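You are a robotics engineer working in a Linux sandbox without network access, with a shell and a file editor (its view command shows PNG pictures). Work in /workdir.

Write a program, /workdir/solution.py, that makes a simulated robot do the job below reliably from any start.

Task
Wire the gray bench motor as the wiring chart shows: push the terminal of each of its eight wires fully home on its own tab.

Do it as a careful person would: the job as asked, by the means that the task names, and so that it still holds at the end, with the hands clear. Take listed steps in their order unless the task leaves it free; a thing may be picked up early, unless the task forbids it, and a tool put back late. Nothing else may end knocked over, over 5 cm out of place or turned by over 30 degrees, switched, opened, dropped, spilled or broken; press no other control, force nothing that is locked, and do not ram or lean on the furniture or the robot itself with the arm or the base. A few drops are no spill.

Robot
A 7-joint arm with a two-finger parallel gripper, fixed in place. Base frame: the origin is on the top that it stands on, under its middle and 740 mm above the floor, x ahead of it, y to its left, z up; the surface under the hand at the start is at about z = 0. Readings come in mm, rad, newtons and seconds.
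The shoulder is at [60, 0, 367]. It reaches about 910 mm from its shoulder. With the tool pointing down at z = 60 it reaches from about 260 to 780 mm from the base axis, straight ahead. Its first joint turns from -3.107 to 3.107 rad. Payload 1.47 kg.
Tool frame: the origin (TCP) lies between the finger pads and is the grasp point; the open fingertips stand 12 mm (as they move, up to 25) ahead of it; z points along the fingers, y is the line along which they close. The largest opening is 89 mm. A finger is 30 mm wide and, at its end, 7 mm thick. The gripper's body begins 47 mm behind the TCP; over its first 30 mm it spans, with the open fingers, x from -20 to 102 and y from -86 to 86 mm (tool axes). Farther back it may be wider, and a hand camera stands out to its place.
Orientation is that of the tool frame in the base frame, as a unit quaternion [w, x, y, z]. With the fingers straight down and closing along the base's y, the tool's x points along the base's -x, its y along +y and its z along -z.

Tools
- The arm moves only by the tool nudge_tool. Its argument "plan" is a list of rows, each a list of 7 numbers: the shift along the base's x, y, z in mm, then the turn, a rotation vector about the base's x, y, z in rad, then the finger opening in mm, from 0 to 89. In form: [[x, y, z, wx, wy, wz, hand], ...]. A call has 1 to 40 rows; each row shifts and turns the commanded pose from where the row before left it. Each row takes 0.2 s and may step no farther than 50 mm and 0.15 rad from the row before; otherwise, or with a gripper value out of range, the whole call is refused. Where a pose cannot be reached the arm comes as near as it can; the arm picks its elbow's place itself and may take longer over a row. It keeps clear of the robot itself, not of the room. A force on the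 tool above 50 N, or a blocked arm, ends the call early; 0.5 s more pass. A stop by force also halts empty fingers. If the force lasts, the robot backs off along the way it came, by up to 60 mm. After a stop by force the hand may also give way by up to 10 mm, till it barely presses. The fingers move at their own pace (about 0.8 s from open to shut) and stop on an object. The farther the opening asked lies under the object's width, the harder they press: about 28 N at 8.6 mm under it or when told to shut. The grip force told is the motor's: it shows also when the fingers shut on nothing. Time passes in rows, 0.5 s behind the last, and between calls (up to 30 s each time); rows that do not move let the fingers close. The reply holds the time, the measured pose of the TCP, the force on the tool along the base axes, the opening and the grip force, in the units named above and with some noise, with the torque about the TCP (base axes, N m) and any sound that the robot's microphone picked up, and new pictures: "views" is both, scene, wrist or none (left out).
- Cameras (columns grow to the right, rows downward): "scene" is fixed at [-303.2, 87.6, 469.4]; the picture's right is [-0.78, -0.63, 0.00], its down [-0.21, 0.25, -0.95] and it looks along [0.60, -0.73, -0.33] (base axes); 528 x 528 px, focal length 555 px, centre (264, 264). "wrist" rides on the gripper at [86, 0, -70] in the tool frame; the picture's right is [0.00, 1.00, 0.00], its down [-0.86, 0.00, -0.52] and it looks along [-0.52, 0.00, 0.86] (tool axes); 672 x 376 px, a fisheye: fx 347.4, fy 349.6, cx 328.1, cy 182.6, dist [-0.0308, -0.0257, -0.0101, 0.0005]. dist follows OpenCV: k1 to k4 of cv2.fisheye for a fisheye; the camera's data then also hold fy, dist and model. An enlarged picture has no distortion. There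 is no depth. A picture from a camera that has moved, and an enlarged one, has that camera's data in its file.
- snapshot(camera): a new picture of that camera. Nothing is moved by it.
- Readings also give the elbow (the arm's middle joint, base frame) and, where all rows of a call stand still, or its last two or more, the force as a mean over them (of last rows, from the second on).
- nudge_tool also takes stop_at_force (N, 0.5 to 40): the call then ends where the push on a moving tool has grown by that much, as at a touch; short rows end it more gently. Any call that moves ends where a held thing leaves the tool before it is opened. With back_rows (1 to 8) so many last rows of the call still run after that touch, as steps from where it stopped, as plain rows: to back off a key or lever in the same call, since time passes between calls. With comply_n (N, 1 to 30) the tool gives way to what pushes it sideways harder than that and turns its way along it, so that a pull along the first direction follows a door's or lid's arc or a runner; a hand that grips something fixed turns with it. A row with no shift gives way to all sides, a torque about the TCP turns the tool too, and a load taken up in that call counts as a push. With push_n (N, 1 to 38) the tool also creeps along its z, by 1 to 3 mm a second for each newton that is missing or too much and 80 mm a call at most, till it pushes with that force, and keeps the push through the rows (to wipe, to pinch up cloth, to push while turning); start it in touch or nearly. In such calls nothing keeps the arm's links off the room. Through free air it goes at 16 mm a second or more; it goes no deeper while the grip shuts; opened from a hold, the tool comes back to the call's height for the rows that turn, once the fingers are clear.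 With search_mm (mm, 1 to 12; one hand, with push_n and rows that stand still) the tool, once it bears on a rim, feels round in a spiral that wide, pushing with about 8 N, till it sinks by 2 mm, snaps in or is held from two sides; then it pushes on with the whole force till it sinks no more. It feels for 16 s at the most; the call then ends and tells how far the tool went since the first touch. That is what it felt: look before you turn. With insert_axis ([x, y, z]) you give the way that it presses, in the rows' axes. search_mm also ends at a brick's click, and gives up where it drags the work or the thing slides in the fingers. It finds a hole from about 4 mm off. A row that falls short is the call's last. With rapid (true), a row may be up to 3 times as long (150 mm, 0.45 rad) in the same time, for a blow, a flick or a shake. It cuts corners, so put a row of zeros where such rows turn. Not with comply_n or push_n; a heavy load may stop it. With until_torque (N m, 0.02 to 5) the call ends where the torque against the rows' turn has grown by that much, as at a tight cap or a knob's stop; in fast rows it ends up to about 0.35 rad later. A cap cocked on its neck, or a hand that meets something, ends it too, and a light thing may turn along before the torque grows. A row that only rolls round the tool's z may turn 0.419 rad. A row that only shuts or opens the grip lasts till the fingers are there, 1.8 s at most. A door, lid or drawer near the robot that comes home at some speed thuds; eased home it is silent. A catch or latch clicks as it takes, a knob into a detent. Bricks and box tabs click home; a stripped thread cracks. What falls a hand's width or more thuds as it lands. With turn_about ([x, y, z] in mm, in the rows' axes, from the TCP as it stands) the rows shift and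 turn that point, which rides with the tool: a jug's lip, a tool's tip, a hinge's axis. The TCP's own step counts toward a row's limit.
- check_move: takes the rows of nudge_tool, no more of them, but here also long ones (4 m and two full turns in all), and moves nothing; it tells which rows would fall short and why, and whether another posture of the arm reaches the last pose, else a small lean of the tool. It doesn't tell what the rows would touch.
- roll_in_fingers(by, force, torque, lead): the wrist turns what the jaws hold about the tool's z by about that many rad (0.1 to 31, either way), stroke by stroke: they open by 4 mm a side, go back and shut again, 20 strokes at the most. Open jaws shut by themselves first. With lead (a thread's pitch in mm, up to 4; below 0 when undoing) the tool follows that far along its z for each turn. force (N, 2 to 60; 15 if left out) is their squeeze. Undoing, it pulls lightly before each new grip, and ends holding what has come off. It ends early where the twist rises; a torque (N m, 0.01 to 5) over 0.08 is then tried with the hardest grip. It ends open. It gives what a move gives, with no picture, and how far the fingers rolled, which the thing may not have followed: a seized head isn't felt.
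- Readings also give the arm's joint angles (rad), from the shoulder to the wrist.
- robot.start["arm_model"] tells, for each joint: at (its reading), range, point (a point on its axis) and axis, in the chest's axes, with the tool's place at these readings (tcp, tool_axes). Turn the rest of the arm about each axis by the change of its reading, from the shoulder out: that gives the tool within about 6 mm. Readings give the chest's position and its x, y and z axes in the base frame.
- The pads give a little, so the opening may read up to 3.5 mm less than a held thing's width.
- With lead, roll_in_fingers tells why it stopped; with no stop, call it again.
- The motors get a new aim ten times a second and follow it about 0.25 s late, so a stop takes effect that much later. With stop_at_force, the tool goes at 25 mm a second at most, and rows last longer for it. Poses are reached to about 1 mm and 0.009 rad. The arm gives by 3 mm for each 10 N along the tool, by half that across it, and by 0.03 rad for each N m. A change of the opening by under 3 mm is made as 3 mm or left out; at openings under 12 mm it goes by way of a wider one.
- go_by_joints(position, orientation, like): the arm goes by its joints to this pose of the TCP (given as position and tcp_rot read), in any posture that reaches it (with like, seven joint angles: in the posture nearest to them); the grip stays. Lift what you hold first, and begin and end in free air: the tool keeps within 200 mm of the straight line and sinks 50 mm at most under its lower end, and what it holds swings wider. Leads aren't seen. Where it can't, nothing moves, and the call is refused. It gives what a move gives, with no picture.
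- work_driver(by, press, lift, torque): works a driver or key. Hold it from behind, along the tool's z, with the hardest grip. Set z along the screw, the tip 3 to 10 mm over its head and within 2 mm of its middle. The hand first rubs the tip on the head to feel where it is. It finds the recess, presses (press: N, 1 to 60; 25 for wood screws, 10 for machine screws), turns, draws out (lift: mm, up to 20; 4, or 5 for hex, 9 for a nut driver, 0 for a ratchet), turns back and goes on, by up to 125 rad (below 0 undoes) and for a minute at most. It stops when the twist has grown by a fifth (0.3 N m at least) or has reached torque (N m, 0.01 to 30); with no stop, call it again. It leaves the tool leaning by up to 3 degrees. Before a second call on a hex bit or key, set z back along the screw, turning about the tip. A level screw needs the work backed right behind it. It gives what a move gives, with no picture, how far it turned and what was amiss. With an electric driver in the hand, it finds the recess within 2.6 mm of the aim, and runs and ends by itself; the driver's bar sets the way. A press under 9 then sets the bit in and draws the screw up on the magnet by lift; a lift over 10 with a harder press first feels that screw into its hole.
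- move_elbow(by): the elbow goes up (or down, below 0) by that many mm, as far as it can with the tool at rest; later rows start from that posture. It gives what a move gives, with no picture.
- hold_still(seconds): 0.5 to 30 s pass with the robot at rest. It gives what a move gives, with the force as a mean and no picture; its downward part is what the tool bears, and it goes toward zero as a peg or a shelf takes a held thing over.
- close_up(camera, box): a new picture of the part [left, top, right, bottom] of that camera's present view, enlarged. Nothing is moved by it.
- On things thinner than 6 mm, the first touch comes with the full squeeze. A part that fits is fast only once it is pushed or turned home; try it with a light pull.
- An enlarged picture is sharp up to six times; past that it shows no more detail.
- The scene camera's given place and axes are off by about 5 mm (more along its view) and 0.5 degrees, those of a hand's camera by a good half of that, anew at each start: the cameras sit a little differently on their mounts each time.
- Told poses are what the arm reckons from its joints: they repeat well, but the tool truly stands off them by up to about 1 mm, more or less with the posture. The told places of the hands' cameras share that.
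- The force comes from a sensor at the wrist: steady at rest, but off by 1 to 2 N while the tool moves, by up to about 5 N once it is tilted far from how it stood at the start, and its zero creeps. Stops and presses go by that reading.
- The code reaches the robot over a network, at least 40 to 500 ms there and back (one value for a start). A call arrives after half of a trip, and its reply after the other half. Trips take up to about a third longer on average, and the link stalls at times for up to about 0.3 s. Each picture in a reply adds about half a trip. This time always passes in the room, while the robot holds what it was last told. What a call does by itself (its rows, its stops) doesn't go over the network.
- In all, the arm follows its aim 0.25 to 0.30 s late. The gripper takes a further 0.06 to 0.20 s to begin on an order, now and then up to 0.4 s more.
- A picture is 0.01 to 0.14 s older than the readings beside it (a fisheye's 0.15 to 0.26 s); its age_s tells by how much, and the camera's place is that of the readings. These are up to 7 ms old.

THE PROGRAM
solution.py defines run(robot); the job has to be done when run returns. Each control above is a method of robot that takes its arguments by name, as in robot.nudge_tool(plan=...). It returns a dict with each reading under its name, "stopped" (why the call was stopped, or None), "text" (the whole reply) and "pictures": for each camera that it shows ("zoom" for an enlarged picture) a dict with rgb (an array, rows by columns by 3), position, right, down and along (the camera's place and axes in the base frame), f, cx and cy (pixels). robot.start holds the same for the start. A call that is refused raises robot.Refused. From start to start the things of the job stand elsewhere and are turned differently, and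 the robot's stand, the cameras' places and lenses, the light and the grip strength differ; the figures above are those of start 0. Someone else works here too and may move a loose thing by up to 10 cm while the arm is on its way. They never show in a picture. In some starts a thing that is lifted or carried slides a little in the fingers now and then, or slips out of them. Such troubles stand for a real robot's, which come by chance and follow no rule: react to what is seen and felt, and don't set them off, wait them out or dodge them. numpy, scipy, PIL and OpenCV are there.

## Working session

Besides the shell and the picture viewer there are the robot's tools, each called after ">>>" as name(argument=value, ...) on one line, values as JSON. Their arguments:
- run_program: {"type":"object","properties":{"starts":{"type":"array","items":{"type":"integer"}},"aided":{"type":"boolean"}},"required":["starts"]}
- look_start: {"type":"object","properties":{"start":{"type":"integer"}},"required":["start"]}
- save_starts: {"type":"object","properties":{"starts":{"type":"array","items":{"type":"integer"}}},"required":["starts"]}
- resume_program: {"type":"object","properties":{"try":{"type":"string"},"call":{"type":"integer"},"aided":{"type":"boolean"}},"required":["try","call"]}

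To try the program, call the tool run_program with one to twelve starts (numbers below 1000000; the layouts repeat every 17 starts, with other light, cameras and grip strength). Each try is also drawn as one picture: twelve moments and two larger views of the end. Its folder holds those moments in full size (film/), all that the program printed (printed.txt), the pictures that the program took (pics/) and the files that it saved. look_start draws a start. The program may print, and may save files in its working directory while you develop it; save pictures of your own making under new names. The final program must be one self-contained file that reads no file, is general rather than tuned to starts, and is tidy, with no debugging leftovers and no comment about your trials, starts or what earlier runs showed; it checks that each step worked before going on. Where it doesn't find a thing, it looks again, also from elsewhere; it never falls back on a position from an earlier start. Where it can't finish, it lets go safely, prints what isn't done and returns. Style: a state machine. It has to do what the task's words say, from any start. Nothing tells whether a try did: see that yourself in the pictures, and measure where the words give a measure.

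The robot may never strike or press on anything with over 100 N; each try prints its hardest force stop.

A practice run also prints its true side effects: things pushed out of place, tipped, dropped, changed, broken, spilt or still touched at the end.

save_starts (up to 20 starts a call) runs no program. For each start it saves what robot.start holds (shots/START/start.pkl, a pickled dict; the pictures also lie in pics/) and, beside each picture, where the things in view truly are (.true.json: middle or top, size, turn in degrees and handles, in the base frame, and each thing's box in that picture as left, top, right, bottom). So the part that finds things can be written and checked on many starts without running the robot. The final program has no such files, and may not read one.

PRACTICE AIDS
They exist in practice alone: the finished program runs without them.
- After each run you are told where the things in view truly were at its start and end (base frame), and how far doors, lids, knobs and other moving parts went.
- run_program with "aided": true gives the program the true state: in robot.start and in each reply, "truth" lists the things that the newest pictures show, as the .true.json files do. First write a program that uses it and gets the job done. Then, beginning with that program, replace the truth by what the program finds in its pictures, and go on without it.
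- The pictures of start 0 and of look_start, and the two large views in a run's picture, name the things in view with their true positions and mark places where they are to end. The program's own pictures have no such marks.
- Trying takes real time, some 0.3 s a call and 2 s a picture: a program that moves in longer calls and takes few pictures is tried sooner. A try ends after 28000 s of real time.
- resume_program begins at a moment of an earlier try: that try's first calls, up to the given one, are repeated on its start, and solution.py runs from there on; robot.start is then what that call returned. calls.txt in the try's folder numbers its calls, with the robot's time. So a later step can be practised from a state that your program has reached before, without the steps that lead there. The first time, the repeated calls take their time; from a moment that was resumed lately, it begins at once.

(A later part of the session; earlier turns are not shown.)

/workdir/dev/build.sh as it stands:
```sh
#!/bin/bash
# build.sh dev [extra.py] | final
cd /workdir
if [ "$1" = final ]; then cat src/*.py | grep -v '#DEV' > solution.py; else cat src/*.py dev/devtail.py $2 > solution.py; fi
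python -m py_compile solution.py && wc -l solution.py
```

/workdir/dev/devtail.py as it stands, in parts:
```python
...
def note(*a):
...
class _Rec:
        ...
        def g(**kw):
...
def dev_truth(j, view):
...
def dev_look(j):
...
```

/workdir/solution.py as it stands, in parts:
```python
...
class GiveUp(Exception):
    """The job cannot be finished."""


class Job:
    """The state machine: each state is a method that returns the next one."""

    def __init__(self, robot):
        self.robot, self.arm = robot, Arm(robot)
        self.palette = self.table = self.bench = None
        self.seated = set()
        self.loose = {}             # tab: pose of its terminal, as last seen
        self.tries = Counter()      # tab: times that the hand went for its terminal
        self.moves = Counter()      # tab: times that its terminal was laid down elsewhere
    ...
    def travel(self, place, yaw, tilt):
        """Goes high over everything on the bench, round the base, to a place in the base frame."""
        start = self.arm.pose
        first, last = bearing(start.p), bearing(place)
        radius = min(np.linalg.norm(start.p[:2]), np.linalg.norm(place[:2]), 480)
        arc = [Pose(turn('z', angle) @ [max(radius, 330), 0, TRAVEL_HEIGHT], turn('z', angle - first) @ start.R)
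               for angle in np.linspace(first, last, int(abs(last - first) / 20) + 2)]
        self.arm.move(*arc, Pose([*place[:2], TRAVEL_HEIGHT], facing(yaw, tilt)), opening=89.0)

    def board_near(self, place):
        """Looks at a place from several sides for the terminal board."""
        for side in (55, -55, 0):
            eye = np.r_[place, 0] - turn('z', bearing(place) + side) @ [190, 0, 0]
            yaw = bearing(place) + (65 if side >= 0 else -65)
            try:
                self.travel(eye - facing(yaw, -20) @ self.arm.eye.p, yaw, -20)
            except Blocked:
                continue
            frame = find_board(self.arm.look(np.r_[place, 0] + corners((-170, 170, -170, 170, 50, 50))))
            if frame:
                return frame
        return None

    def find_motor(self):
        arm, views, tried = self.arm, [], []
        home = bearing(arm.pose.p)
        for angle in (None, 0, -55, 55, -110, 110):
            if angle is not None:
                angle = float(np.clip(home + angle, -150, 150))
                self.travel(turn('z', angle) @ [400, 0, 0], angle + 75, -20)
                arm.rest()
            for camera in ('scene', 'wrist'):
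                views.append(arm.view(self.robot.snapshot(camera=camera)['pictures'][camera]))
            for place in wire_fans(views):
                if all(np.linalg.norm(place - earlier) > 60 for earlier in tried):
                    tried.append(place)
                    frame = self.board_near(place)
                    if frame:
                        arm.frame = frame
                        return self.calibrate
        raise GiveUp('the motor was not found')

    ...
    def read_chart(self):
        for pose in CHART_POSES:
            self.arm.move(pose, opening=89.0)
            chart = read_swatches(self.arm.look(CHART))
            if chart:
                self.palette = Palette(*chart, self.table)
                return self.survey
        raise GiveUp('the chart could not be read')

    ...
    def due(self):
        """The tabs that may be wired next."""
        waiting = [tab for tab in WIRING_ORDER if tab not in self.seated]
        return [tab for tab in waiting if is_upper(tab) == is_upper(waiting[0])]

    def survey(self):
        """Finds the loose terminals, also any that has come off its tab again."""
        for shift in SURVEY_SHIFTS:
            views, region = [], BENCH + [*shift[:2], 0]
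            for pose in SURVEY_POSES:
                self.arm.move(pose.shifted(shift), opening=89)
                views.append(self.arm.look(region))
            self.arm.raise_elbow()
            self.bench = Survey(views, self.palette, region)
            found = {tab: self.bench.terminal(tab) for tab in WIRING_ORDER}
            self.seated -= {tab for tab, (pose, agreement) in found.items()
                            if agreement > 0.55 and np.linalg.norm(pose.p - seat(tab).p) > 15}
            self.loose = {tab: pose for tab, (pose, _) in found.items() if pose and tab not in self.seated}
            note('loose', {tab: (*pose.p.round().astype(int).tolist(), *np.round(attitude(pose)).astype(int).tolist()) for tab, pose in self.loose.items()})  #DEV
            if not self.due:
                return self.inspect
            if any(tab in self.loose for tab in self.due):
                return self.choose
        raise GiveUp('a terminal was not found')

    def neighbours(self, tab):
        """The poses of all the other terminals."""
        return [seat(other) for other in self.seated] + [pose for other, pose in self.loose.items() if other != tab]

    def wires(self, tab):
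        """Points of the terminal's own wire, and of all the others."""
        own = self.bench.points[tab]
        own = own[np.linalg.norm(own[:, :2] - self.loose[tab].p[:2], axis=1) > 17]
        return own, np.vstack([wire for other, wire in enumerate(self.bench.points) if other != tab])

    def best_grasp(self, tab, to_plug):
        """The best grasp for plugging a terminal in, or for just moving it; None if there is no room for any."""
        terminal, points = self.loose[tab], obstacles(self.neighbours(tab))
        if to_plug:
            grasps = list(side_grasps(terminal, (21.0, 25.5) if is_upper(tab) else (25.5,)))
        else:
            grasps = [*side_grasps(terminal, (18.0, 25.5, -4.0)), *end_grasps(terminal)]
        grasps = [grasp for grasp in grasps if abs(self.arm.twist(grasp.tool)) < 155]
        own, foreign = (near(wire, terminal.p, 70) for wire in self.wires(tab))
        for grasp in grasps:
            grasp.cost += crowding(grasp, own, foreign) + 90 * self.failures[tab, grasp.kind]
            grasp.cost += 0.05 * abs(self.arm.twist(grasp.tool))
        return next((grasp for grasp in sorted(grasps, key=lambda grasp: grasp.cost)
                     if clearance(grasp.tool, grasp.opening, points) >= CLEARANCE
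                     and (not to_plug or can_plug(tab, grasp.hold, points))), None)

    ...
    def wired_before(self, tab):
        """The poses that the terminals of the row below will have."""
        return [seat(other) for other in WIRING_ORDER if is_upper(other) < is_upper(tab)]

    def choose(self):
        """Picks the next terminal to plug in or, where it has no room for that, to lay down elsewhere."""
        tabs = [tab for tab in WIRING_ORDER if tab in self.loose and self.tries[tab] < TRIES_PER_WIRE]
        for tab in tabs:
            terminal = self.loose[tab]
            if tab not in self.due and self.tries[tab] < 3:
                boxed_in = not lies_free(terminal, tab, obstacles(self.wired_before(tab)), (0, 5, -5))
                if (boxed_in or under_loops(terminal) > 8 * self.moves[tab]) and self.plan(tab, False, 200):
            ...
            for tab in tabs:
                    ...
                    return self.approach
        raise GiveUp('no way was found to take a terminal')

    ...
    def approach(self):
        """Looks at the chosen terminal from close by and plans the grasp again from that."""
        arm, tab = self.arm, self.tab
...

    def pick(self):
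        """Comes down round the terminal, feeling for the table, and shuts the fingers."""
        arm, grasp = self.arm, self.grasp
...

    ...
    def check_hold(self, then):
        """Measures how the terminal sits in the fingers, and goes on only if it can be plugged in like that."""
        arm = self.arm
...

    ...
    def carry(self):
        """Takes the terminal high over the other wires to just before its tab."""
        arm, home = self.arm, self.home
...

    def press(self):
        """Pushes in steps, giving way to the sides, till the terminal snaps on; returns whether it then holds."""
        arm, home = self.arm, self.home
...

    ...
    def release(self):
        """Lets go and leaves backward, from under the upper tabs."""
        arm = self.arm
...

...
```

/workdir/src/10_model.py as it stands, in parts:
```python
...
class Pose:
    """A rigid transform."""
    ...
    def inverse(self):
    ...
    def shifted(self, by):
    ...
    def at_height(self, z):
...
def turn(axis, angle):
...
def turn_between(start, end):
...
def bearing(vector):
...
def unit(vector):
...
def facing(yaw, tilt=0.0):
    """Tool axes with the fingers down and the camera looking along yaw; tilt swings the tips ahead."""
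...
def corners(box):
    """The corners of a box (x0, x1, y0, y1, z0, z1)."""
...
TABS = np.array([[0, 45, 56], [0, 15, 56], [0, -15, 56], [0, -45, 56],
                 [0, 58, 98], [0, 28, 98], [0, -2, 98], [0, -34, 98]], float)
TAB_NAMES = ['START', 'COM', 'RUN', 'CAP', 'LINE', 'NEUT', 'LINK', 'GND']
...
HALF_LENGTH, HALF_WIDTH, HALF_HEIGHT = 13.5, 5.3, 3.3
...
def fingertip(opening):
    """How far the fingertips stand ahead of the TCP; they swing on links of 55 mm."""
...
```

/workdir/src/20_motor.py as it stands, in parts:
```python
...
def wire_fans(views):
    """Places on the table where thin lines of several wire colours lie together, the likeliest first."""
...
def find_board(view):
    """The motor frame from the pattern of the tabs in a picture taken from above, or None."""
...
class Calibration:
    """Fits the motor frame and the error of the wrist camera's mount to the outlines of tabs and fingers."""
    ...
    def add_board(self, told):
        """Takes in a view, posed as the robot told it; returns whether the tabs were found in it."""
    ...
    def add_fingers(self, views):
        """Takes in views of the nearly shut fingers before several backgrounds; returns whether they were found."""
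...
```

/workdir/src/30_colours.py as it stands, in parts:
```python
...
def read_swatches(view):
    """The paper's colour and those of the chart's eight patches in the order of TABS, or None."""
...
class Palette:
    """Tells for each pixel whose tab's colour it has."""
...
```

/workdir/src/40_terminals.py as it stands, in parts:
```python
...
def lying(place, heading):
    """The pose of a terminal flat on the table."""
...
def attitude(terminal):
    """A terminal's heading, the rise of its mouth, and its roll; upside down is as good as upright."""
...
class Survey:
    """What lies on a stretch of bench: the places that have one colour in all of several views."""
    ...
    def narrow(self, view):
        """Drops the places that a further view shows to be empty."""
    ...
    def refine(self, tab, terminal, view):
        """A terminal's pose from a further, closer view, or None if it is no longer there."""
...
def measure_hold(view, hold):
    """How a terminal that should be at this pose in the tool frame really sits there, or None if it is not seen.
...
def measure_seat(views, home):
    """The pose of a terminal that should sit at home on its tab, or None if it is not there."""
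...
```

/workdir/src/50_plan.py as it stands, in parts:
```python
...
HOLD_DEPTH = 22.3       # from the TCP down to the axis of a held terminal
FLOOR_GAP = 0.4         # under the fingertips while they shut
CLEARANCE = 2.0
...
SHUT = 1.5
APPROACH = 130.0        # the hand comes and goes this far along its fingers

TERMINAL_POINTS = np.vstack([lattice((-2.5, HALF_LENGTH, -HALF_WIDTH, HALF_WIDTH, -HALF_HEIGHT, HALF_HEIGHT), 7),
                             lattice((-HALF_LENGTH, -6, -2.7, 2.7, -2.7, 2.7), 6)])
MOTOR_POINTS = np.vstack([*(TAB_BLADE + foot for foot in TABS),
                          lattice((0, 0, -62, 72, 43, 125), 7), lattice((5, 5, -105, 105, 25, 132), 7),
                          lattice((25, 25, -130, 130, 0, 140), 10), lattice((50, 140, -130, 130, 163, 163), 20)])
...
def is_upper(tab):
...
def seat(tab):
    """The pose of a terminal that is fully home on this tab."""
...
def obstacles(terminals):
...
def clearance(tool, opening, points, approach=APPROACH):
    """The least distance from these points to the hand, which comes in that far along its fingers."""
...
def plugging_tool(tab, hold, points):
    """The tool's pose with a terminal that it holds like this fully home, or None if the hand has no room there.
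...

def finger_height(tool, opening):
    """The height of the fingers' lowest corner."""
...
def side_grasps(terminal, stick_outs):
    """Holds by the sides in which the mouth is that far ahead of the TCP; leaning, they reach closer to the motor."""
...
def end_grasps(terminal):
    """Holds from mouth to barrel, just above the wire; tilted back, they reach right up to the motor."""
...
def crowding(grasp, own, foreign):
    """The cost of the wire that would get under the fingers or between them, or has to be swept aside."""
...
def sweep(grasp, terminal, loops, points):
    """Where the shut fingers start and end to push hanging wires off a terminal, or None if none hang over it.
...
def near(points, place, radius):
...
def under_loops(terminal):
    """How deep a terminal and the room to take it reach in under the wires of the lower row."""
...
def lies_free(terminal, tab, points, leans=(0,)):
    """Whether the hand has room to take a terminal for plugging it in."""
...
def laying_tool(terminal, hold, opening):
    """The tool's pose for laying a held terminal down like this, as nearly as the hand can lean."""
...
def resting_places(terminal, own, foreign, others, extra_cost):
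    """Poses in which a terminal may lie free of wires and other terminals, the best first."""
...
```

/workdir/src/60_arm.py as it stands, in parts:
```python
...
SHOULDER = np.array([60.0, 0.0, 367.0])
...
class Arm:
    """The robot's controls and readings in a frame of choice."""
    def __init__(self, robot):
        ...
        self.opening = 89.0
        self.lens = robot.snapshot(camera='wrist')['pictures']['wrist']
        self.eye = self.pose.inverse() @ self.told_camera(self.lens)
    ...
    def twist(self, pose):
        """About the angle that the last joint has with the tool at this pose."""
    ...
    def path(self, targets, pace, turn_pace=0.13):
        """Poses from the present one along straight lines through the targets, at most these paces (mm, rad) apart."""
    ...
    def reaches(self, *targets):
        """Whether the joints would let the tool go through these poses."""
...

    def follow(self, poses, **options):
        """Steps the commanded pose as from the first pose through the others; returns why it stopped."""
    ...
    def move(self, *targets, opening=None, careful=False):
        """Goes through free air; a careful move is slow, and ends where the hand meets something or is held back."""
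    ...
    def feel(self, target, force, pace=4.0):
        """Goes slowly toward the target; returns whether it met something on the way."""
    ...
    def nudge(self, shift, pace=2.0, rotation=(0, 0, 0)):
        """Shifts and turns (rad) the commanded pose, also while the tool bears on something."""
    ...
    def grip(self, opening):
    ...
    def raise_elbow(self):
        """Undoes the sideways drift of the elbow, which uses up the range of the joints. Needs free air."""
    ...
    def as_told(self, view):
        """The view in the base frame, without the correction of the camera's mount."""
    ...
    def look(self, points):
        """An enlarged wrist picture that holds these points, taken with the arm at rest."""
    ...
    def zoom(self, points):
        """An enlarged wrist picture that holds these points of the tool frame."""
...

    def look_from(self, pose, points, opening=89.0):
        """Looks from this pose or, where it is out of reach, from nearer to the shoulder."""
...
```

View /workdir/v/a.png

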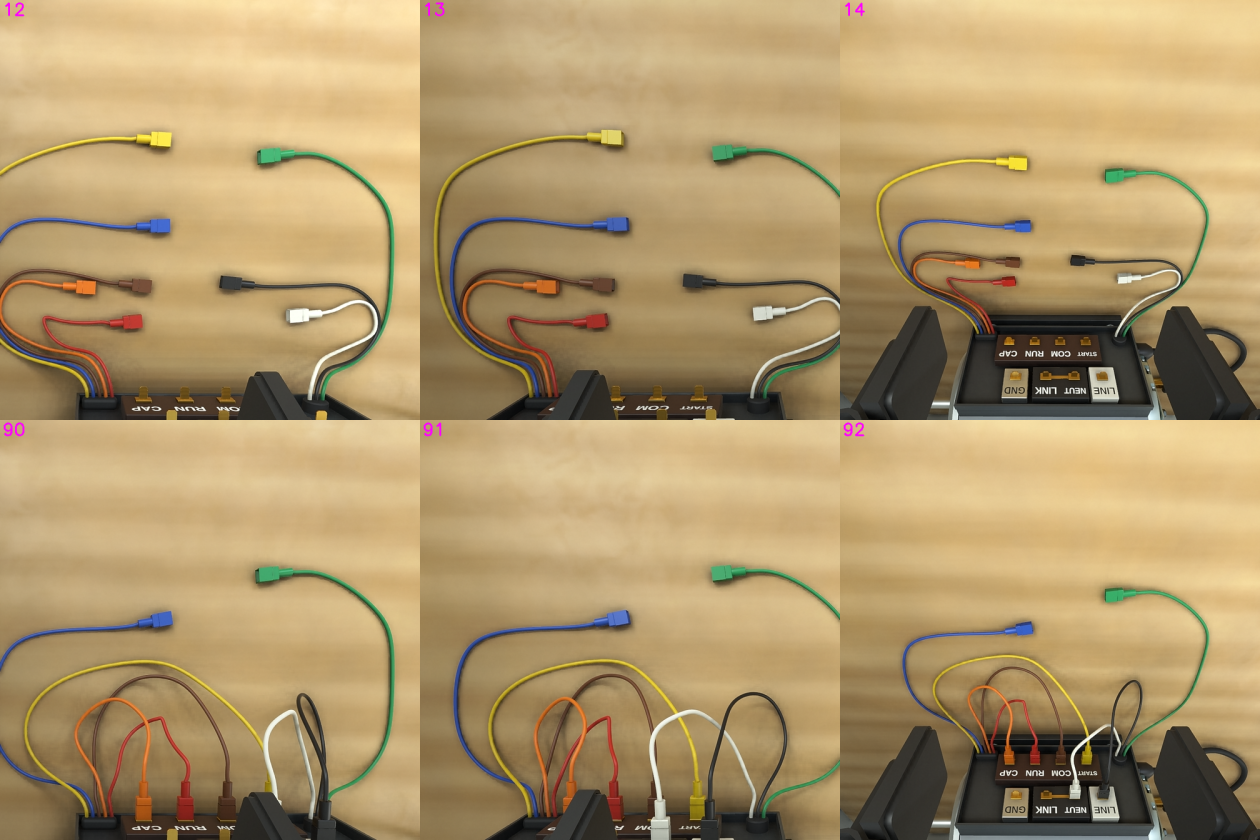

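```bash
cd /workdir; cp src/70_job.py dev/70_job_v2.txt; cat > src/70_job.py <<'E'
# ---------------------------------------------------------------- the job

TRAVEL_HEIGHT = 450.0
BOARD = corners((-10, 0, -62, 72, 45, 108))
WIRED_BOARD = corners((-35, 0, -62, 72, 45, 108))
BENCH = corners((-236, 0, -150, 150, 0, 20))
CHART = corners((215, 290, -190, 200, 150, 345))
FINGERS = corners((-15, 15, -20, 20, -10, 25))
BOARD_POSES = [Pose([-110, 0, 200], facing(0)), Pose([-75, -45, 120], facing(35)), Pose([-75, 55, 120], facing(-35)),
               Pose([-50, 5, 100], facing(0)), Pose([-55, 5, 90], facing(0, 25))]
FINGER_POSES = [Pose([x, y, 200], facing(0, -20)) for x, y in ((-150, 0), (-162, 23), (-139, -17))]
CHART_POSES = [Pose([-170, 0, 300], facing(0, 45)), Pose([-210, 0, 360], facing(0, 40)),
               Pose([-130, 30, 260], facing(-4, 55))]
SURVEY_POSES = [Pose([-52, -85, 220], facing(0, -25)), Pose([-52, 85, 220], facing(0, -25)),
                Pose([-195, 0, 195], facing(0, 7))]
SURVEY_SHIFTS = [(0, 0, 0), (-20, -160, 0), (-20, 160, 0), (-130, -70, 0), (-130, 90, 0), (-10, 0, 40)]
INSPECTION_POSES = [Pose([-60, -50, 150], facing(35)), Pose([-60, 60, 150], facing(-35)),
                    Pose([-20, 0, 190], facing(0, -15))]
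WIRING_ORDER = [2, 3, 1, 0, 5, 4, 6, 7]       # the lower row first, and in each row the inner wires first
TRIES_PER_WIRE = 12
RESEATS_PER_WIRE = 2
HITCHES = 16
PUSH_LIMIT = 30.0


class GiveUp(Exception):
    """The job cannot be finished."""


class Job:
    """The state machine: each state is a method that returns the next one."""

    def __init__(self, robot):
        self.robot, self.arm = robot, Arm(robot)
        self.palette = self.table = self.bench = None
        self.searches = 0
        self.seated = set()         # the tabs onto which a terminal was pushed
        self.inspected = set()      # those that were looked at afterward
        self.confirmed = set()      # those that were then seen to be fully home
        self.loose = {}             # tab: pose of its terminal, as last seen
        self.tries = Counter()      # tab: times that the hand went for its terminal
        self.moves = Counter()      # tab: times that its terminal was laid down elsewhere
        self.reseats = Counter()    # tab: times that its terminal was pushed once more
        self.failures = Counter()   # (tab, kind of grasp): failures since the terminal was last moved
        self.tab = self.grasp = self.hold = self.home = self.skew = None
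        self.to_plug = True

    def run(self):
        state, hitches = self.find_motor, 0
        while state:
            note('==', state.__name__, self.tab)  #DEV
            try:
                state = state()
            except (Blocked, self.robot.Refused, GiveUp) as trouble:
                note('BLOCKED', trouble)  #DEV
                hitches += 1
                if isinstance(trouble, GiveUp) or hitches > HITCHES or self.palette is None:
                    print(f'Stopping: {trouble}')
                    state = self.give_up
                else:
                    state = self.set_down if self.hold and state != self.set_down else self.let_go

    def give_up(self):
        for step in [self.set_down] * bool(self.hold) + [self.let_go, self.withdraw]:
            with contextlib.suppress(Blocked, self.robot.Refused):
                step()
        return self.report

    def report(self):
        for tab, name in enumerate(TAB_NAMES):
            if tab not in self.seated:
                print(f'Not done: the {name} tab has no wire.')
            elif tab not in self.confirmed:
                print(f'Not sure: the terminal on the {name} tab was not seen to be fully home.')
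        if len(self.confirmed) == len(TABS):
            print('All eight terminals are home.')

    # -- getting to know the bench

    def travel(self, place, yaw, tilt):
        """Goes high over everything on the bench, round the base, to a place in the base frame."""
        start = self.arm.pose
        first, last = bearing(start.p), bearing(place)
        radius = min(np.linalg.norm(start.p[:2]), np.linalg.norm(place[:2]), 480)
        arc = [Pose(turn('z', angle) @ [max(radius, 330), 0, TRAVEL_HEIGHT], turn('z', angle - first) @ start.R)
               for angle in np.linspace(first, last, int(abs(last - first) / 20) + 2)]
        self.arm.move(*arc, Pose([*place[:2], TRAVEL_HEIGHT], facing(yaw, tilt)), opening=89.0)

    def board_near(self, place):
        """Looks at a place from several sides for the terminal board."""
        for side in np.roll((55, -55, 0), self.searches):
            eye = np.r_[place, 0] - turn('z', bearing(place) + side) @ [190, 0, 0]
            yaw = bearing(place) + (65 if side >= 0 else -65)
            with contextlib.suppress(Blocked):
                self.travel(eye - facing(yaw, -20) @ self.arm.eye.p, yaw, -20)
                frame = find_board(self.arm.look(np.r_[place, 0] + corners((-170, 170, -170, 170, 50, 50))))
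                if frame:
                    return frame
        return None

    def find_motor(self):
        arm, views, tried = self.arm, [], []
        arm.frame = Pose()
        ahead = bearing(arm.pose.p)
        for angle in (None, 0, -55, 55, -110, 110):
            if angle is not None:
                angle = float(np.clip(ahead + angle, -150, 150))
                self.travel(turn('z', angle) @ [400, 0, 0], angle + 75, -20)
                arm.rest()
            for camera in ('scene', 'wrist'):
                views.append(arm.view(self.robot.snapshot(camera=camera)['pictures'][camera]))
            for place in wire_fans(views):
                if all(np.linalg.norm(place - earlier) > 60 for earlier in tried):
                    tried.append(place)
                    frame = self.board_near(place)
                    if frame:
                        arm.frame = frame
                        return self.calibrate
        raise GiveUp('the motor was not found')

    def calibrate(self):
        """Measures the place of the tabs and, with it, how the wrist camera sits."""
        arm, calibration, sightings, fingers = self.arm, Calibration(self.arm.frame), 0, []
        arm.move(BOARD_POSES[0].at_height(380))
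        arm.raise_elbow()
        for pose in BOARD_POSES:
            sightings += calibration.add_board(arm.as_told(arm.look_from(pose, BOARD)))
            arm.frame, arm.mount = calibration.frame, calibration.mount
            if not sightings:
                break
        for pose in FINGER_POSES:
            arm.move(arm.within_reach(pose), opening=17.0)
            arm.rest()
            fingers.append(arm.as_told(arm.zoom(FINGERS)))
        if sightings >= 3 and calibration.add_fingers(fingers):
            arm.frame, arm.mount = calibration.frame, calibration.mount
            self.table = np.median(arm.look(BENCH).rgb.reshape(-1, 3), axis=0)
            return self.read_chart
        self.searches += 1
        if self.searches == 3:
            raise GiveUp('the tabs could not be measured')
        arm.move(BOARD_POSES[0].at_height(TRAVEL_HEIGHT), opening=89.0)
        arm.rest()
        return self.find_motor

    def read_chart(self):
        for pose in CHART_POSES:
            chart = read_swatches(self.arm.look_from(pose, CHART))
            if chart:
                self.palette = Palette(*chart, self.table)
                return self.survey
        raise GiveUp('the chart could not be read')

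    # -- choosing a terminal

    @property
    def due(self):
        """The tabs that may be wired next."""
        waiting = [tab for tab in WIRING_ORDER if tab not in self.seated]
        return [tab for tab in waiting if is_upper(tab) == is_upper(waiting[0])]

    def survey(self):
        """Finds the loose terminals, also any that has come off its tab again."""
        for shift in SURVEY_SHIFTS:
            region = BENCH + [*shift[:2], 0]
            views = [self.arm.look_from(pose.shifted(shift), region) for pose in SURVEY_POSES]
            self.arm.raise_elbow()
            self.bench = Survey(views, self.palette, region)
            found = {tab: self.bench.terminal(tab) for tab in WIRING_ORDER}
            self.seated -= {tab for tab, (pose, agreement) in found.items()
                            if agreement > 0.55 and np.linalg.norm(pose.p - seat(tab).p) > 15}
            self.loose = {tab: pose for tab, (pose, _) in found.items() if pose and tab not in self.seated}
            note('loose', {tab: (*pose.p.round().astype(int).tolist(), *np.round(attitude(pose)).astype(int).tolist()) for tab, pose in self.loose.items()})  #DEV
            if any(tab in self.loose for tab in self.due):
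                return self.choose
        raise GiveUp('a terminal was not found')

    def neighbours(self, tab):
        """The poses of all the other terminals."""
        poses = {**self.loose, **{other: seat(other) for other in self.seated}}
        return [pose for other, pose in poses.items() if other != tab]

    def wired_before(self, tab):
        """The poses that the terminals of the row below will have."""
        return [seat(other) for other in WIRING_ORDER if is_upper(other) < is_upper(tab)]

    def wires(self, tab):
        """Points of the terminal's own wire, and of all the others."""
        own = self.bench.points[tab]
        own = own[np.linalg.norm(own[:, :2] - self.loose[tab].p[:2], axis=1) > 17]
        return own, np.vstack([wire for other, wire in enumerate(self.bench.points) if other != tab])

    def best_grasp(self, tab, to_plug):
        """The best grasp for plugging a terminal in, or for just moving it; None if there is no room for any."""
        terminal, points = self.loose[tab], obstacles(self.neighbours(tab))
        if to_plug:
            grasps = list(side_grasps(terminal, (21.0, 25.5) if is_upper(tab) else (25.5,)))
        else:
            grasps = [*side_grasps(terminal, (18.0, 25.5, -4.0)), *end_grasps(terminal)]
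        grasps = [grasp for grasp in grasps if abs(self.arm.twist(grasp.tool)) < 155]
        own, foreign = (near(wire, terminal.p, 70) for wire in self.wires(tab))
        for grasp in grasps:
            grasp.cost += crowding(grasp, own, foreign) + 90 * self.failures[tab, grasp.kind]
            grasp.cost += 0.05 * abs(self.arm.twist(grasp.tool))

        def with_room():
            for grasp in sorted(grasps, key=lambda grasp: grasp.cost):
                room = clearance(grasp.tool, grasp.opening, points)
                if room >= CLEARANCE and (not to_plug or plugging_tool(tab, grasp.hold, points)):
                    grasp.cost += 12 * max(5 - room, 0)
                    yield grasp
        grasps = sorted(itertools.islice(with_room(), 40), key=lambda grasp: grasp.cost)
        tool = self.arm.first_in_reach(grasp.tool for grasp in grasps)
        return next((grasp for grasp in grasps if grasp.tool is tool), None)

    def choose(self):
        """Picks the next terminal to plug in or, where it has no room for that, to lay down elsewhere."""
        tabs = [tab for tab in WIRING_ORDER if tab in self.loose and self.tries[tab] < TRIES_PER_WIRE]
        options = [(tab, False, 200) for tab in tabs if tab not in self.due and self.gets_shut_in(tab)]
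        for limit, tab in itertools.product((170, 350, np.inf), [tab for tab in tabs if tab in self.due]):
            options += [(tab, True, limit + 120 * self.moves[tab]), (tab, False, limit + 60 - 40 * self.moves[tab])]
        best_grasp = lru_cache(self.best_grasp)
        for tab, to_plug, limit in options:
            grasp = best_grasp(tab, to_plug)
            note('plan', tab, to_plug, limit, dev_grasp(grasp))  #DEV
            if grasp and grasp.cost < limit:
                self.tab, self.to_plug, self.grasp = tab, to_plug, grasp
                return self.approach
        raise GiveUp('no way was found to take a terminal')

    def gets_shut_in(self, tab):
        """Whether a terminal of the upper row had better be moved before the lower row is wired."""
        terminal = self.loose[tab]
        free = lies_free(terminal, tab, obstacles(self.wired_before(tab)), (0, 4, -4))
        return self.tries[tab] < 3 and (not free or under_loops(terminal) > 8 * self.moves[tab])

    # -- taking it

    def approach(self):
        """Looks at the chosen terminal from close by and plans the grasp again from that."""
        arm, tab = self.arm, self.tab
        self.tries[tab] += 1
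        low, high = way_out(self.grasp.tool)
        arm.move(high, opening=self.grasp.opening)
        arm.move(low, careful=True)
        view = arm.look(self.loose[tab].p + corners((-38, 38, -38, 38, 0, 0)))
        terminal = self.bench.refine(tab, self.loose[tab], view)
        if terminal is None:
            return self.withdraw
        self.loose[tab] = terminal
        self.bench.narrow(view)
        self.grasp = self.to_plug and self.best_grasp(tab, True)
        if not self.grasp:
            self.to_plug, self.grasp = False, self.best_grasp(tab, False)
        note('replan', tab, self.to_plug, dev_grasp(self.grasp))  #DEV
        if not self.grasp:
            return self.withdraw
        if np.linalg.norm(turn_between(low.R, self.grasp.tool.R)) > 0.3:
            arm.move(high, way_out(self.grasp.tool)[1])
        return self.part_wires

    def part_wires(self):
        """Comes down to just above the terminal, pushing aside the wires that hang over it."""
        arm, grasp = self.arm, self.grasp
        way = sweep(grasp, self.loose[self.tab], self.wires(self.tab)[1], obstacles(self.neighbours(self.tab)))
        if way:
            start, end = way
            note('sweep', start.p - end.p)  #DEV
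            arm.move(way_out(start)[0], opening=SHUT, careful=True)
            arm.move(start, end, careful=True)
            arm.grip(grasp.opening)
            dev_look(self)  #DEV
        else:
            arm.move(way_out(grasp.tool)[0], grasp.tool @ Pose([0, 0, -12]), opening=grasp.opening, careful=True)
        return self.pick

    def pick(self):
        """Comes down round the terminal, feeling for the table, and shuts the fingers."""
        arm, grasp = self.arm, self.grasp
        self.failures[self.tab, grasp.kind] += 1
        arm.rest()
        if grasp.kind == 'ends' or finger_height(grasp.tool, grasp.opening) > 1.2:
            arm.feel(grasp.tool, 8, 2)
        else:
            if not arm.feel(grasp.tool.shifted([0, 0, 1.5]), 4, 3):
                arm.feel(grasp.tool.shifted([0, 0, -3.5]), 3, 0.5)
            arm.nudge([0, 0, FLOOR_GAP])
        note('down', arm.pose.p - grasp.tool.p)  #DEV
        hold = Pose([grasp.hold.p[0], 0, arm.pose.inverse()(self.loose[self.tab].p)[2]], grasp.hold.R)
        if hold.p[2] > fingertip(2 * HALF_WIDTH) + 1.1:
            return self.withdraw
        arm.grip(0.0 if grasp.kind == 'sides' else 2 * HALF_LENGTH - 5)
        if abs(arm.width - grasp.width) > 2.2:
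            return self.let_go
        self.hold = hold
        return self.lift if self.to_plug else self.set_down

    def resting_tools(self):
        """Places for the hand at which the terminal that it holds comes to lie free, the best first."""
        tab, terminal, opening = self.tab, self.loose[self.tab], self.grasp.opening
        others = self.neighbours(tab)
        now, later = obstacles(others), obstacles(others + self.wired_before(tab))

        def extra_cost(pose):
            unmoved = not self.to_plug and np.linalg.norm(pose.p - terminal.p) < 10
            return 100 * unmoved + 8 * is_upper(tab) * max(under_loops(pose) + 12, 0)
        for pose in resting_places(terminal, *self.wires(tab), now[len(MOTOR_POINTS):], extra_cost):
            # The wire's spring turns the terminal and draws it back a little when it is let go.
            back = pose.p + 4 * unit(terminal.p - pose.p)
            sprung = [pose] + [lying(back, attitude(pose)[0] + error) for error in (-10, 10)]
            tool = laying_tool(pose, self.hold, opening)
            if (abs(self.arm.twist(tool)) < 160 and all(lies_free(spot, tab, later) for spot in sprung)
                    and clearance(tool, opening, now) >= 2 * CLEARANCE):
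                note('rest', pose.p, round(attitude(pose)[0]))  #DEV
                yield tool

    def set_down(self):
        arm = self.arm
        rest = arm.first_in_reach(self.resting_tools()) or self.grasp.tool
        raised = arm.pose @ Pose([0, 0, -12])
        arm.move(raised, rest @ Pose([0, 0, min(rest.p[2] - raised.p[2], -12)]), rest @ Pose([0, 0, -8]), careful=True)
        arm.feel(rest, 4, 3)
        self.moves[self.tab] += 1
        self.failures[self.tab, 'sides'] = self.failures[self.tab, 'ends'] = 0
        return self.let_go

    def let_go(self):
        self.arm.grip(max(self.arm.opening, self.arm.width + 6 * (self.arm.opening < self.arm.width - 1)))
        self.hold = None
        return self.withdraw

    def withdraw(self):
        arm = self.arm
        if arm.pose.p[2] < CLEAR_HEIGHT - 10:
            low, high = way_out(arm.pose)
            arm.move(low if low.p[2] < CLEAR_HEIGHT and arm.reaches(low) else high, careful=True)
            arm.move(high)
        row_done = len(self.due) == 4 and self.seated != self.inspected
        return self.inspect if row_done or not self.due else self.survey

    # -- plugging it in

    def check_hold(self, then):
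        """Measures how the terminal sits in the fingers, and goes on only if it can be plugged in like that."""
        arm = self.arm
        view = arm.look((arm.pose @ self.hold)(corners((-26, 24, -17, 17, -6, 6))))
        if arm.width < 5:
            return self.let_go
        hold = measure_hold(view, self.hold)
        note('hold', self.hold.p, hold and hold.p, arm.width, dev_truth(self, view))  #DEV
        if hold is None:
            return self.set_down
        self.hold, self.home = hold, plugging_tool(self.tab, hold, obstacles(self.neighbours(self.tab)))
        return then if self.home else self.set_down

    def lift(self):
        self.arm.move(self.arm.pose @ Pose([0, 0, -30]), careful=True)
        return self.check_hold(self.carry)

    def carry(self):
        """Takes the terminal high over the other wires to just before its tab."""
        arm, home = self.arm, self.home
        arm.move(arm.pose @ Pose([0, 0, arm.pose.p[2] - home.p[2] - 28]), home.shifted([-48, 0, 28]),
                 home.shifted([-28, 0, 20]), home.shifted([-21, 0, 0]), careful=True)
        return self.check_hold(self.push)

    def press(self, home):
        """Pushes in steps, giving way to the sides, till the terminal snaps on; returns whether it then holds."""
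        arm = self.arm
        arm.nudge(home.p - arm.pose.p)
        aim, lean, snapped = home.p, np.zeros(3), False
        for _ in range(12):
            snapped, force = snapped or 'snap' in str(arm.reading.get('heard')), arm.force
            if -force[0] > (16 if snapped else PUSH_LIMIT) or arm.pose.p[0] > home.p[0] + 6:
                break
            step, error = np.array([3.5, 0.3 * force[1], 0.2 * force[2]]), turn_between(arm.pose.R, home.R)
            arm.nudge(step, 1.5, error)
            aim, lean = aim + step, lean + error
        arm.nudge(arm.pose.p - aim, 4, -lean)
        short = home.p[0] - arm.pose.p[0]
        before, zero = arm.pose.p[0], arm.force[0]
        arm.nudge([-3.5, 0, 0], 4)
        pull, given = arm.force[0] - zero, before - arm.pose.p[0]
        note('pushed', snapped, arm.pose.p - home.p, 'pull', round(pull, 1), round(given, 1), arm.force)  #DEV
        arm.nudge([3.5, 0, 0], 4)
        return pull > 2 and given < 1 and (short < 4 if snapped else abs(short) < 1.5)

    def push(self):
        arm = self.arm
        for height in (0.0, -2.0, 2.0):
            home = self.home.shifted([0, 0, height])
            arm.move(home.shifted([-14, 0, 0]), careful=True)
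            arm.rest()
            if self.press(home):
                self.seated.add(self.tab)
                return self.release
            arm.feel(self.home.shifted([-21, 0, 0]), 25)
            trouble = self.check_hold(None)
            if trouble:
                return trouble
        return self.set_down

    def release(self):
        """Lets go and leaves backward, from under the upper tabs."""
        arm = self.arm
        arm.grip(17.0)
        self.hold = None
        self.inspected.discard(self.tab)
        at = arm.pose.shifted([min(-30 - arm.pose.p[0], -4), 0, 3])
        arm.move(at, at @ Pose([0, 0, -10]), at.shifted([-20, 0, 0]) @ Pose([0, 0, -35]), careful=True)
        return self.withdraw

    # -- checking the work

    def inspect(self):
        """Looks at the wired tabs from three sides for a terminal that sits askew or not fully home."""
        views = [self.arm.look_from(pose, WIRED_BOARD) for pose in INSPECTION_POSES]
        found = {tab: measure_seat(views, seat(tab)) for tab in sorted(self.seated)}
        depth = max(np.median([pose.p[0] for pose in found.values() if pose] or [0]), -HALF_LENGTH - 1)
        self.inspected = set(self.seated)
        self.confirmed = {tab for tab, pose in found.items()
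                          if pose and pose.p[0] > depth - 0.7 and np.hypot(*attitude(pose)[:2]) < 3.5}
        for tab, pose in found.items():
            home = reseating_tool(tab, obstacles(self.neighbours(tab)))
            if tab not in self.confirmed and home and self.reseats[tab] < RESEATS_PER_WIRE:
                self.tab, self.home, self.skew = tab, home, attitude(pose)[0] if pose else 0.0
                return self.reseat
        return self.survey if self.due else self.report

    def reseat(self):
        """Takes a terminal on its tab once more, sets it straight and pushes it home."""
        arm, home, foot = self.arm, self.home, Pose(TABS[self.tab])
        self.reseats[self.tab] += 1
        self.inspected.discard(self.tab)
        around = foot @ Pose([-1.5, 0, 0], turn('z', self.skew)) @ foot.inverse() @ home
        behind = around.shifted([-7, 0, 0])
        low, high = way_out(behind)
        arm.move(high, opening=19.0)
        arm.move(low, behind, around, careful=True)
        arm.grip(0.0)
        held = arm.width > 5
        arm.feel(home.shifted([-1, 0, 0]), 25)
        if not (held and self.press(home)):
            self.seated.discard(self.tab)
        return self.release


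E
python - <<'E'
import re
p='/workdir/src/50_plan.py'; s=open(p).read()
s=s.replace("""APPROACH = 130.0        # the hand comes and goes this far along its fingers
""","""APPROACH = 130.0        # the hand comes and goes this far along its fingers
CLEAR_HEIGHT = 185.0    # of the TCP, for moving about over wires and motor
""")
s=s.replace('''def finger_height(tool''','''def reseating_tool(tab, points):
    """The tool's pose for taking a terminal that is on its tab, or None if the hand has no room there."""
    tools = (Pose(seat(tab).p, facing(0, tilt)) @ Pose([12, 0, -HOLD_DEPTH + tilt / 6]) for tilt in (0, 20, 30, 40))
    return next((tool for tool in tools if clearance(tool, 19, points, 0) > 0.5), None)


def way_out(tool):
    """The two poses by which the hand leaves from among the wires, and in reverse comes there."""
    above = tool @ Pose([0, 0, -APPROACH])
    return tool @ Pose([0, 0, -62]), Pose(above.p, facing(bearing(-tool.R[:, 0]))).at_height(CLEAR_HEIGHT)


def finger_height(tool''')
open(p,'w').write(s)
p='/workdir/src/60_arm.py'; s=open(p).read()
s=s.replace('''    def follow(self''','''    def within_reach(self, pose):
        """This pose or, where it is out of reach, one nearer to the shoulder."""
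        inward = self.frame.inverse()(SHOULDER) - pose.p
        poses = (pose.shifted(share * inward) for share in (0, 0.05, 0.1, 0.2, 0.3))
        return next((pose for pose in poses if self.reaches(pose)), self.pose)

    def first_in_reach(self, tools):
        """The first of these poses to which the hand can come down and from which it can leave, or None."""
        barred = []
        for tool in tools:
            if all(np.linalg.norm(tool.p - other.p) + 300 * np.linalg.norm(turn_between(tool.R, other.R)) > 20
                   for other in barred):
                low, high = way_out(tool)
                if self.reaches(high, low, tool, low, high):
                    return tool
                barred.append(tool)
            if len(barred) > 12:
                break
        return None

    def follow(self''')
i=s.index('    def look_from')
s=s[:i]+'''    def look_from(self, pose, points):
        self.move(self.within_reach(pose), opening=89.0)
        return self.look(points)


'''
open(p,'w').write(s)
E
cat >> dev/devtail.py <<'E'
def dev_grasp(g):
    return g and (g.kind, round(g.cost), float(g.opening), g.hold.p.round(1).tolist(), g.tool.R[:2, 2].round(2).tolist())
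E
cat > /tmp/a.py <<'E'
import sys; sys.path.insert(0,'/workdir/dev')
from lib import *
for S in (range(4),range(8)):
  for t in S:
    T=reseating_tool(t,obstacles([seat(o) for o in S if o!=t])); print(t,T and (T.p,T.R[:,2]))
E
python /tmp/a.py; dev/build.sh dev; python --version
```

```text
0 (array([-25.5,  45. ,  78.3]), array([ 0.,  0., -1.]))
1 (array([-25.5,  15. ,  78.3]), array([ 0.,  0., -1.]))
2 (array([-25.5, -15. ,  78.3]), array([ 0.,  0., -1.]))
3 (array([-25.5, -45. ,  78.3]), array([ 0.,  0., -1.]))
0 (array([-32.54,  45.  ,  64.98]), array([ 0.5 ,  0.  , -0.87]))
1 (array([-32.54,  15.  ,  64.98]), array([ 0.5 ,  0.  , -0.87]))
2 (array([-32.54, -15.  ,  64.98]), array([ 0.5 ,  0.  , -0.87]))
3 (array([-32.54, -45.  ,  64.98]), array([ 0.5 ,  0.  , -0.87]))
4 (array([-25.5,  58. , 120.3]), array([ 0.,  0., -1.]))
5 (array([-25.5,  28. , 120.3]), array([ 0.,  0., -1.]))
6 (array([-25.5,  -2. , 120.3]), array([ 0.,  0., -1.]))
7 (array([-25.5, -34. , 120.3]), array([ 0.,  0., -1.]))
1560 solution.py
Python 3.13.15
```

```bash
cd /workdir; python - <<'E'
p='/workdir/src/50_plan.py'; s=open(p).read()
s=s.replace('''    tools = (Pose(seat(tab).p, facing(0, tilt)) @ Pose([12, 0, -HOLD_DEPTH + tilt / 6]) for tilt in (0, 20, 30, 40))
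    return next((tool for tool in tools if clearance(tool, 19, points, 0) > 0.5), None)
''','''    tool = Pose(seat(tab).p + [-12, 0, HOLD_DEPTH], facing(0))
    return tool if clearance(tool, 19, points) > 0.5 else None
''')
open(p,'w').write(s)
E
dev/build.sh dev
```

```text
1560 solution.py
```

>>> run_program(starts=[0,9,10,4], aided=true)

```text
start 0: the program ran to its end; ended at 950 s after 554 calls; force stops 0; side effects: none; picture: runs/023_start0/film.png
truly, at the start (base frame, mm): white motor wire middle [225.0, -399.0, 12.0]; white spade terminal middle [210.0, -454.0, 3.0], turned 175.0 degrees; black motor wire middle [198.0, -386.0, 9.0]; black spade terminal middle [158.0, -458.0, 3.0], turned -179.0 degrees; green motor wire middle [160.0, -368.0, 8.0]; green spade terminal middle [70.0, -444.0, 3.0], turned 180.0 degrees; red motor wire middle [234.0, -612.0, 17.0]; red spade terminal middle [210.0, -589.0, 3.0], turned 0.0 degrees; orange motor wire middle [209.0, -605.0, 10.0]; orange spade terminal middle [176.0, -545.0, 3.0], turned -1.0 degrees; brown motor wire middle [192.0, -615.0, 8.0]; brown spade terminal middle [145.0, -538.0, 3.0], turned 6.0 degrees; blue motor wire middle [184.0, -657.0, 7.0]; blue spade terminal middle [123.0, -596.0, 3.0], turned 8.0 degrees; yellow motor wire middle [161.0, -667.0, 6.0]; yellow spade terminal middle [72.0, -587.0, 3.0], turned 7.0 degrees
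truly, at the end (base frame, mm): white motor wire middle [211.0, -451.0, 61.0]; white spade terminal middle [246.0, -478.0, 98.0], turned -90.0 degrees; black motor wire middle [203.0, -422.0, 44.0]; black spade terminal middle [246.0, -448.0, 98.0], turned -90.0 degrees; green motor wire middle [194.0, -467.0, 37.0]; green spade terminal middle [246.0, -540.0, 98.0], turned -90.0 degrees; red motor wire middle [217.0, -551.0, 42.0]; red spade terminal middle [246.0, -521.0, 56.0], turned -90.0 degrees; orange motor wire middle [208.0, -579.0, 30.0]; orange spade terminal middle [246.0, -551.0, 56.0], turned -90.0 degrees; brown motor wire middle [198.0, -547.0, 22.0]; brown spade terminal middle [246.0, -491.0, 56.0], turned -90.0 degrees; blue motor wire middle [197.0, -570.0, 36.0]; blue spade terminal middle [246.0, -508.0, 98.0], turned -90.0 degrees; yellow motor wire middle [189.0, -542.0, 16.0]; yellow spade terminal middle [246.0, -461.0, 56.0], turned -90.0 degrees
Not sure: the terminal on the START tab was not seen to be fully home.

start 9: the program ran to its end; ended at 813 s after 540 calls; force stops 0; side effects: none; picture: runs/023_start9/film.png
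truly, at the start (base frame, mm): white motor wire middle [335.0, -434.0, 13.0]; white spade terminal middle [325.0, -474.0, 3.0], turned 179.0 degrees; black motor wire middle [310.0, -411.0, 9.0]; black spade terminal middle [267.0, -456.0, 3.0], turned -175.0 degrees; green motor wire middle [280.0, -394.0, 8.0]; green spade terminal middle [195.0, -451.0, 3.0], turned 178.0 degrees; red motor wire middle [320.0, -630.0, 13.0]; red spade terminal middle [325.0, -583.0, 3.0], turned -8.0 degrees; orange motor wire middle [312.0, -670.0, 10.0]; orange spade terminal middle [274.0, -632.0, 3.0], turned 0.0 degrees; brown motor wire middle [296.0, -667.0, 9.0]; brown spade terminal middle [244.0, -591.0, 3.0], turned -5.0 degrees; blue motor wire middle [285.0, -703.0, 7.0]; blue spade terminal middle [235.0, -635.0, 3.0], turned -2.0 degrees; yellow motor wire middle [256.0, -719.0, 6.0]; yellow spade terminal middle [154.0, -646.0, 3.0], turned -5.0 degrees
truly, at the end (base frame, mm): white motor wire middle [310.0, -499.0, 66.0]; white spade terminal middle [346.0, -528.0, 98.0], turned -90.0 degrees; black motor wire middle [301.0, -467.0, 51.0]; black spade terminal middle [346.0, -498.0, 98.0], turned -90.0 degrees; green motor wire middle [293.0, -519.0, 39.0]; green spade terminal middle [346.0, -590.0, 98.0], turned -90.0 degrees; red motor wire middle [318.0, -599.0, 35.0]; red spade terminal middle [346.0, -571.0, 56.0], turned -89.0 degrees; orange motor wire middle [306.0, -625.0, 35.0]; orange spade terminal middle [346.0, -601.0, 56.0], turned -90.0 degrees; brown motor wire middle [299.0, -604.0, 24.0]; brown spade terminal middle [346.0, -541.0, 56.0], turned -90.0 degrees; blue motor wire middle [294.0, -617.0, 36.0]; blue spade terminal middle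 [346.0, -558.0, 98.0], turned -90.0 degrees; yellow motor wire middle [278.0, -596.0, 17.0]; yellow spade terminal middle [346.0, -511.0, 56.0], turned -90.0 degrees
All eight terminals are home.

start 10: the program ran to its end; ended at 795 s after 488 calls; force stops 0; side effects: none; picture: runs/023_start10/film.png
truly, at the start (base frame, mm): white motor wire middle [313.0, 222.0, 12.0]; white spade terminal middle [374.0, 225.0, 3.0], turned -88.0 degrees; black motor wire middle [294.0, 192.0, 9.0]; black spade terminal middle [373.0, 151.0, 3.0], turned -86.0 degrees; green motor wire middle [272.0, 158.0, 8.0]; green spade terminal middle [351.0, 71.0, 3.0], turned -86.0 degrees; red motor wire middle [487.0, 217.0, 13.0]; red spade terminal middle [440.0, 204.0, 3.0], turned 94.0 degrees; orange motor wire middle [504.0, 204.0, 10.0]; orange spade terminal middle [446.0, 171.0, 3.0], turned 85.0 degrees; brown motor wire middle [522.0, 192.0, 8.0]; brown spade terminal middle [453.0, 143.0, 3.0], turned 87.0 degrees; blue motor wire middle [554.0, 179.0, 7.0]; blue spade terminal middle [491.0, 115.0, 3.0], turned 94.0 degrees; yellow motor wire middle [541.0, 150.0, 7.0]; yellow spade terminal middle [436.0, 71.0, 3.0], turned 88.0 degrees
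truly, at the end (base frame, mm): white motor wire middle [349.0, 212.0, 56.0]; white spade terminal middle [378.0, 245.0, 98.0], turned 0.0 degrees; black motor wire middle [322.0, 204.0, 41.0]; black spade terminal middle [348.0, 245.0, 98.0], turned 0.0 degrees; green motor wire middle [358.0, 197.0, 38.0]; green spade terminal middle [440.0, 245.0, 98.0], turned 0.0 degrees; red motor wire middle [448.0, 216.0, 37.0]; red spade terminal middle [421.0, 245.0, 56.0], turned 0.0 degrees; orange motor wire middle [475.0, 207.0, 30.0]; orange spade terminal middle [451.0, 245.0, 56.0], turned 0.0 degrees; brown motor wire middle [447.0, 197.0, 24.0]; brown spade terminal middle [391.0, 245.0, 56.0], turned 0.0 degrees; blue motor wire middle [465.0, 193.0, 36.0]; blue spade terminal middle [408.0, 245.0, 98.0], turned -1.0 degrees; yellow motor wire middle [444.0, 177.0, 16.0]; yellow spade terminal middle [361.0, 245.0, 56.0], turned 0.0 degrees
All eight terminals are home.

start 4: the program ran to its end; ended at 542 s after 322 calls; force stops 0; side effects: none; picture: runs/023_start4/film.png
truly, at the start (base frame, mm): white motor wire middle [258.0, -361.0, 12.0]; white spade terminal middle [231.0, -422.0, 3.0], turned 178.0 degrees; black motor wire middle [252.0, -317.0, 9.0]; black spade terminal middle [207.0, -370.0, 3.0], turned -173.0 degrees; green motor wire middle [226.0, -307.0, 8.0]; green spade terminal middle [159.0, -380.0, 3.0], turned 179.0 degrees; red motor wire middle [293.0, -564.0, 22.0]; red spade terminal middle [284.0, -538.0, 3.0], turned 4.0 degrees; orange motor wire middle [260.0, -549.0, 10.0]; orange spade terminal middle [227.0, -483.0, 3.0], turned -6.0 degrees; brown motor wire middle [250.0, -588.0, 8.0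]; brown spade terminal middle [208.0, -535.0, 3.0], turned 2.0 degrees; blue motor wire middle [230.0, -589.0, 7.0]; blue spade terminal middle [166.0, -504.0, 3.0], turned 4.0 degrees; yellow motor wire middle [203.0, -600.0, 6.0]; yellow spade terminal middle [104.0, -506.0, 3.0], turned -2.0 degrees
truly, at the end (base frame, mm): white motor wire middle [246.0, -363.0, 15.0]; white spade terminal middle [187.0, -418.0, 5.0], turned 155.0 degrees; black motor wire middle [252.0, -317.0, 9.0]; black spade terminal middle [207.0, -370.0, 3.0], turned -173.0 degrees; green motor wire middle [226.0, -307.0, 8.0]; green spade terminal middle [159.0, -380.0, 3.0], turned 179.0 degrees; red motor wire middle [278.0, -555.0, 21.0]; red spade terminal middle [272.0, -522.0, 5.0], turned -19.0 degrees; orange motor wire middle [266.0, -532.0, 23.0]; orange spade terminal middle [296.0, -501.0, 56.0], turned -90.0 degrees; brown motor wire middle [252.0, -504.0, 26.0]; brown spade terminal middle [296.0, -441.0, 56.0], turned -90.0 degrees; blue motor wire middle [236.0, -588.0, 8.0]; blue spade terminal middle [151.0, -507.0, 3.0], turned 20.0 degrees; yellow motor wire middle [247.0, -517.0, 16.0]; yellow spade terminal middle [296.0, -411.0, 56.0], turned -90.0 degrees
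Stopping: no way was found to take a terminal
Not sure: the terminal on the START tab was not seen to be fully home.
Not sure: the terminal on the COM tab was not seen to be fully home.
Not done: the RUN tab has no wire.
Not sure: the terminal on the CAP tab was not seen to be fully home.
Not done: the LINE tab has no wire.
Not done: the NEUT tab has no wire.
Not done: the LINK tab has no wire.
Not done: the GND tab has no wire.
```

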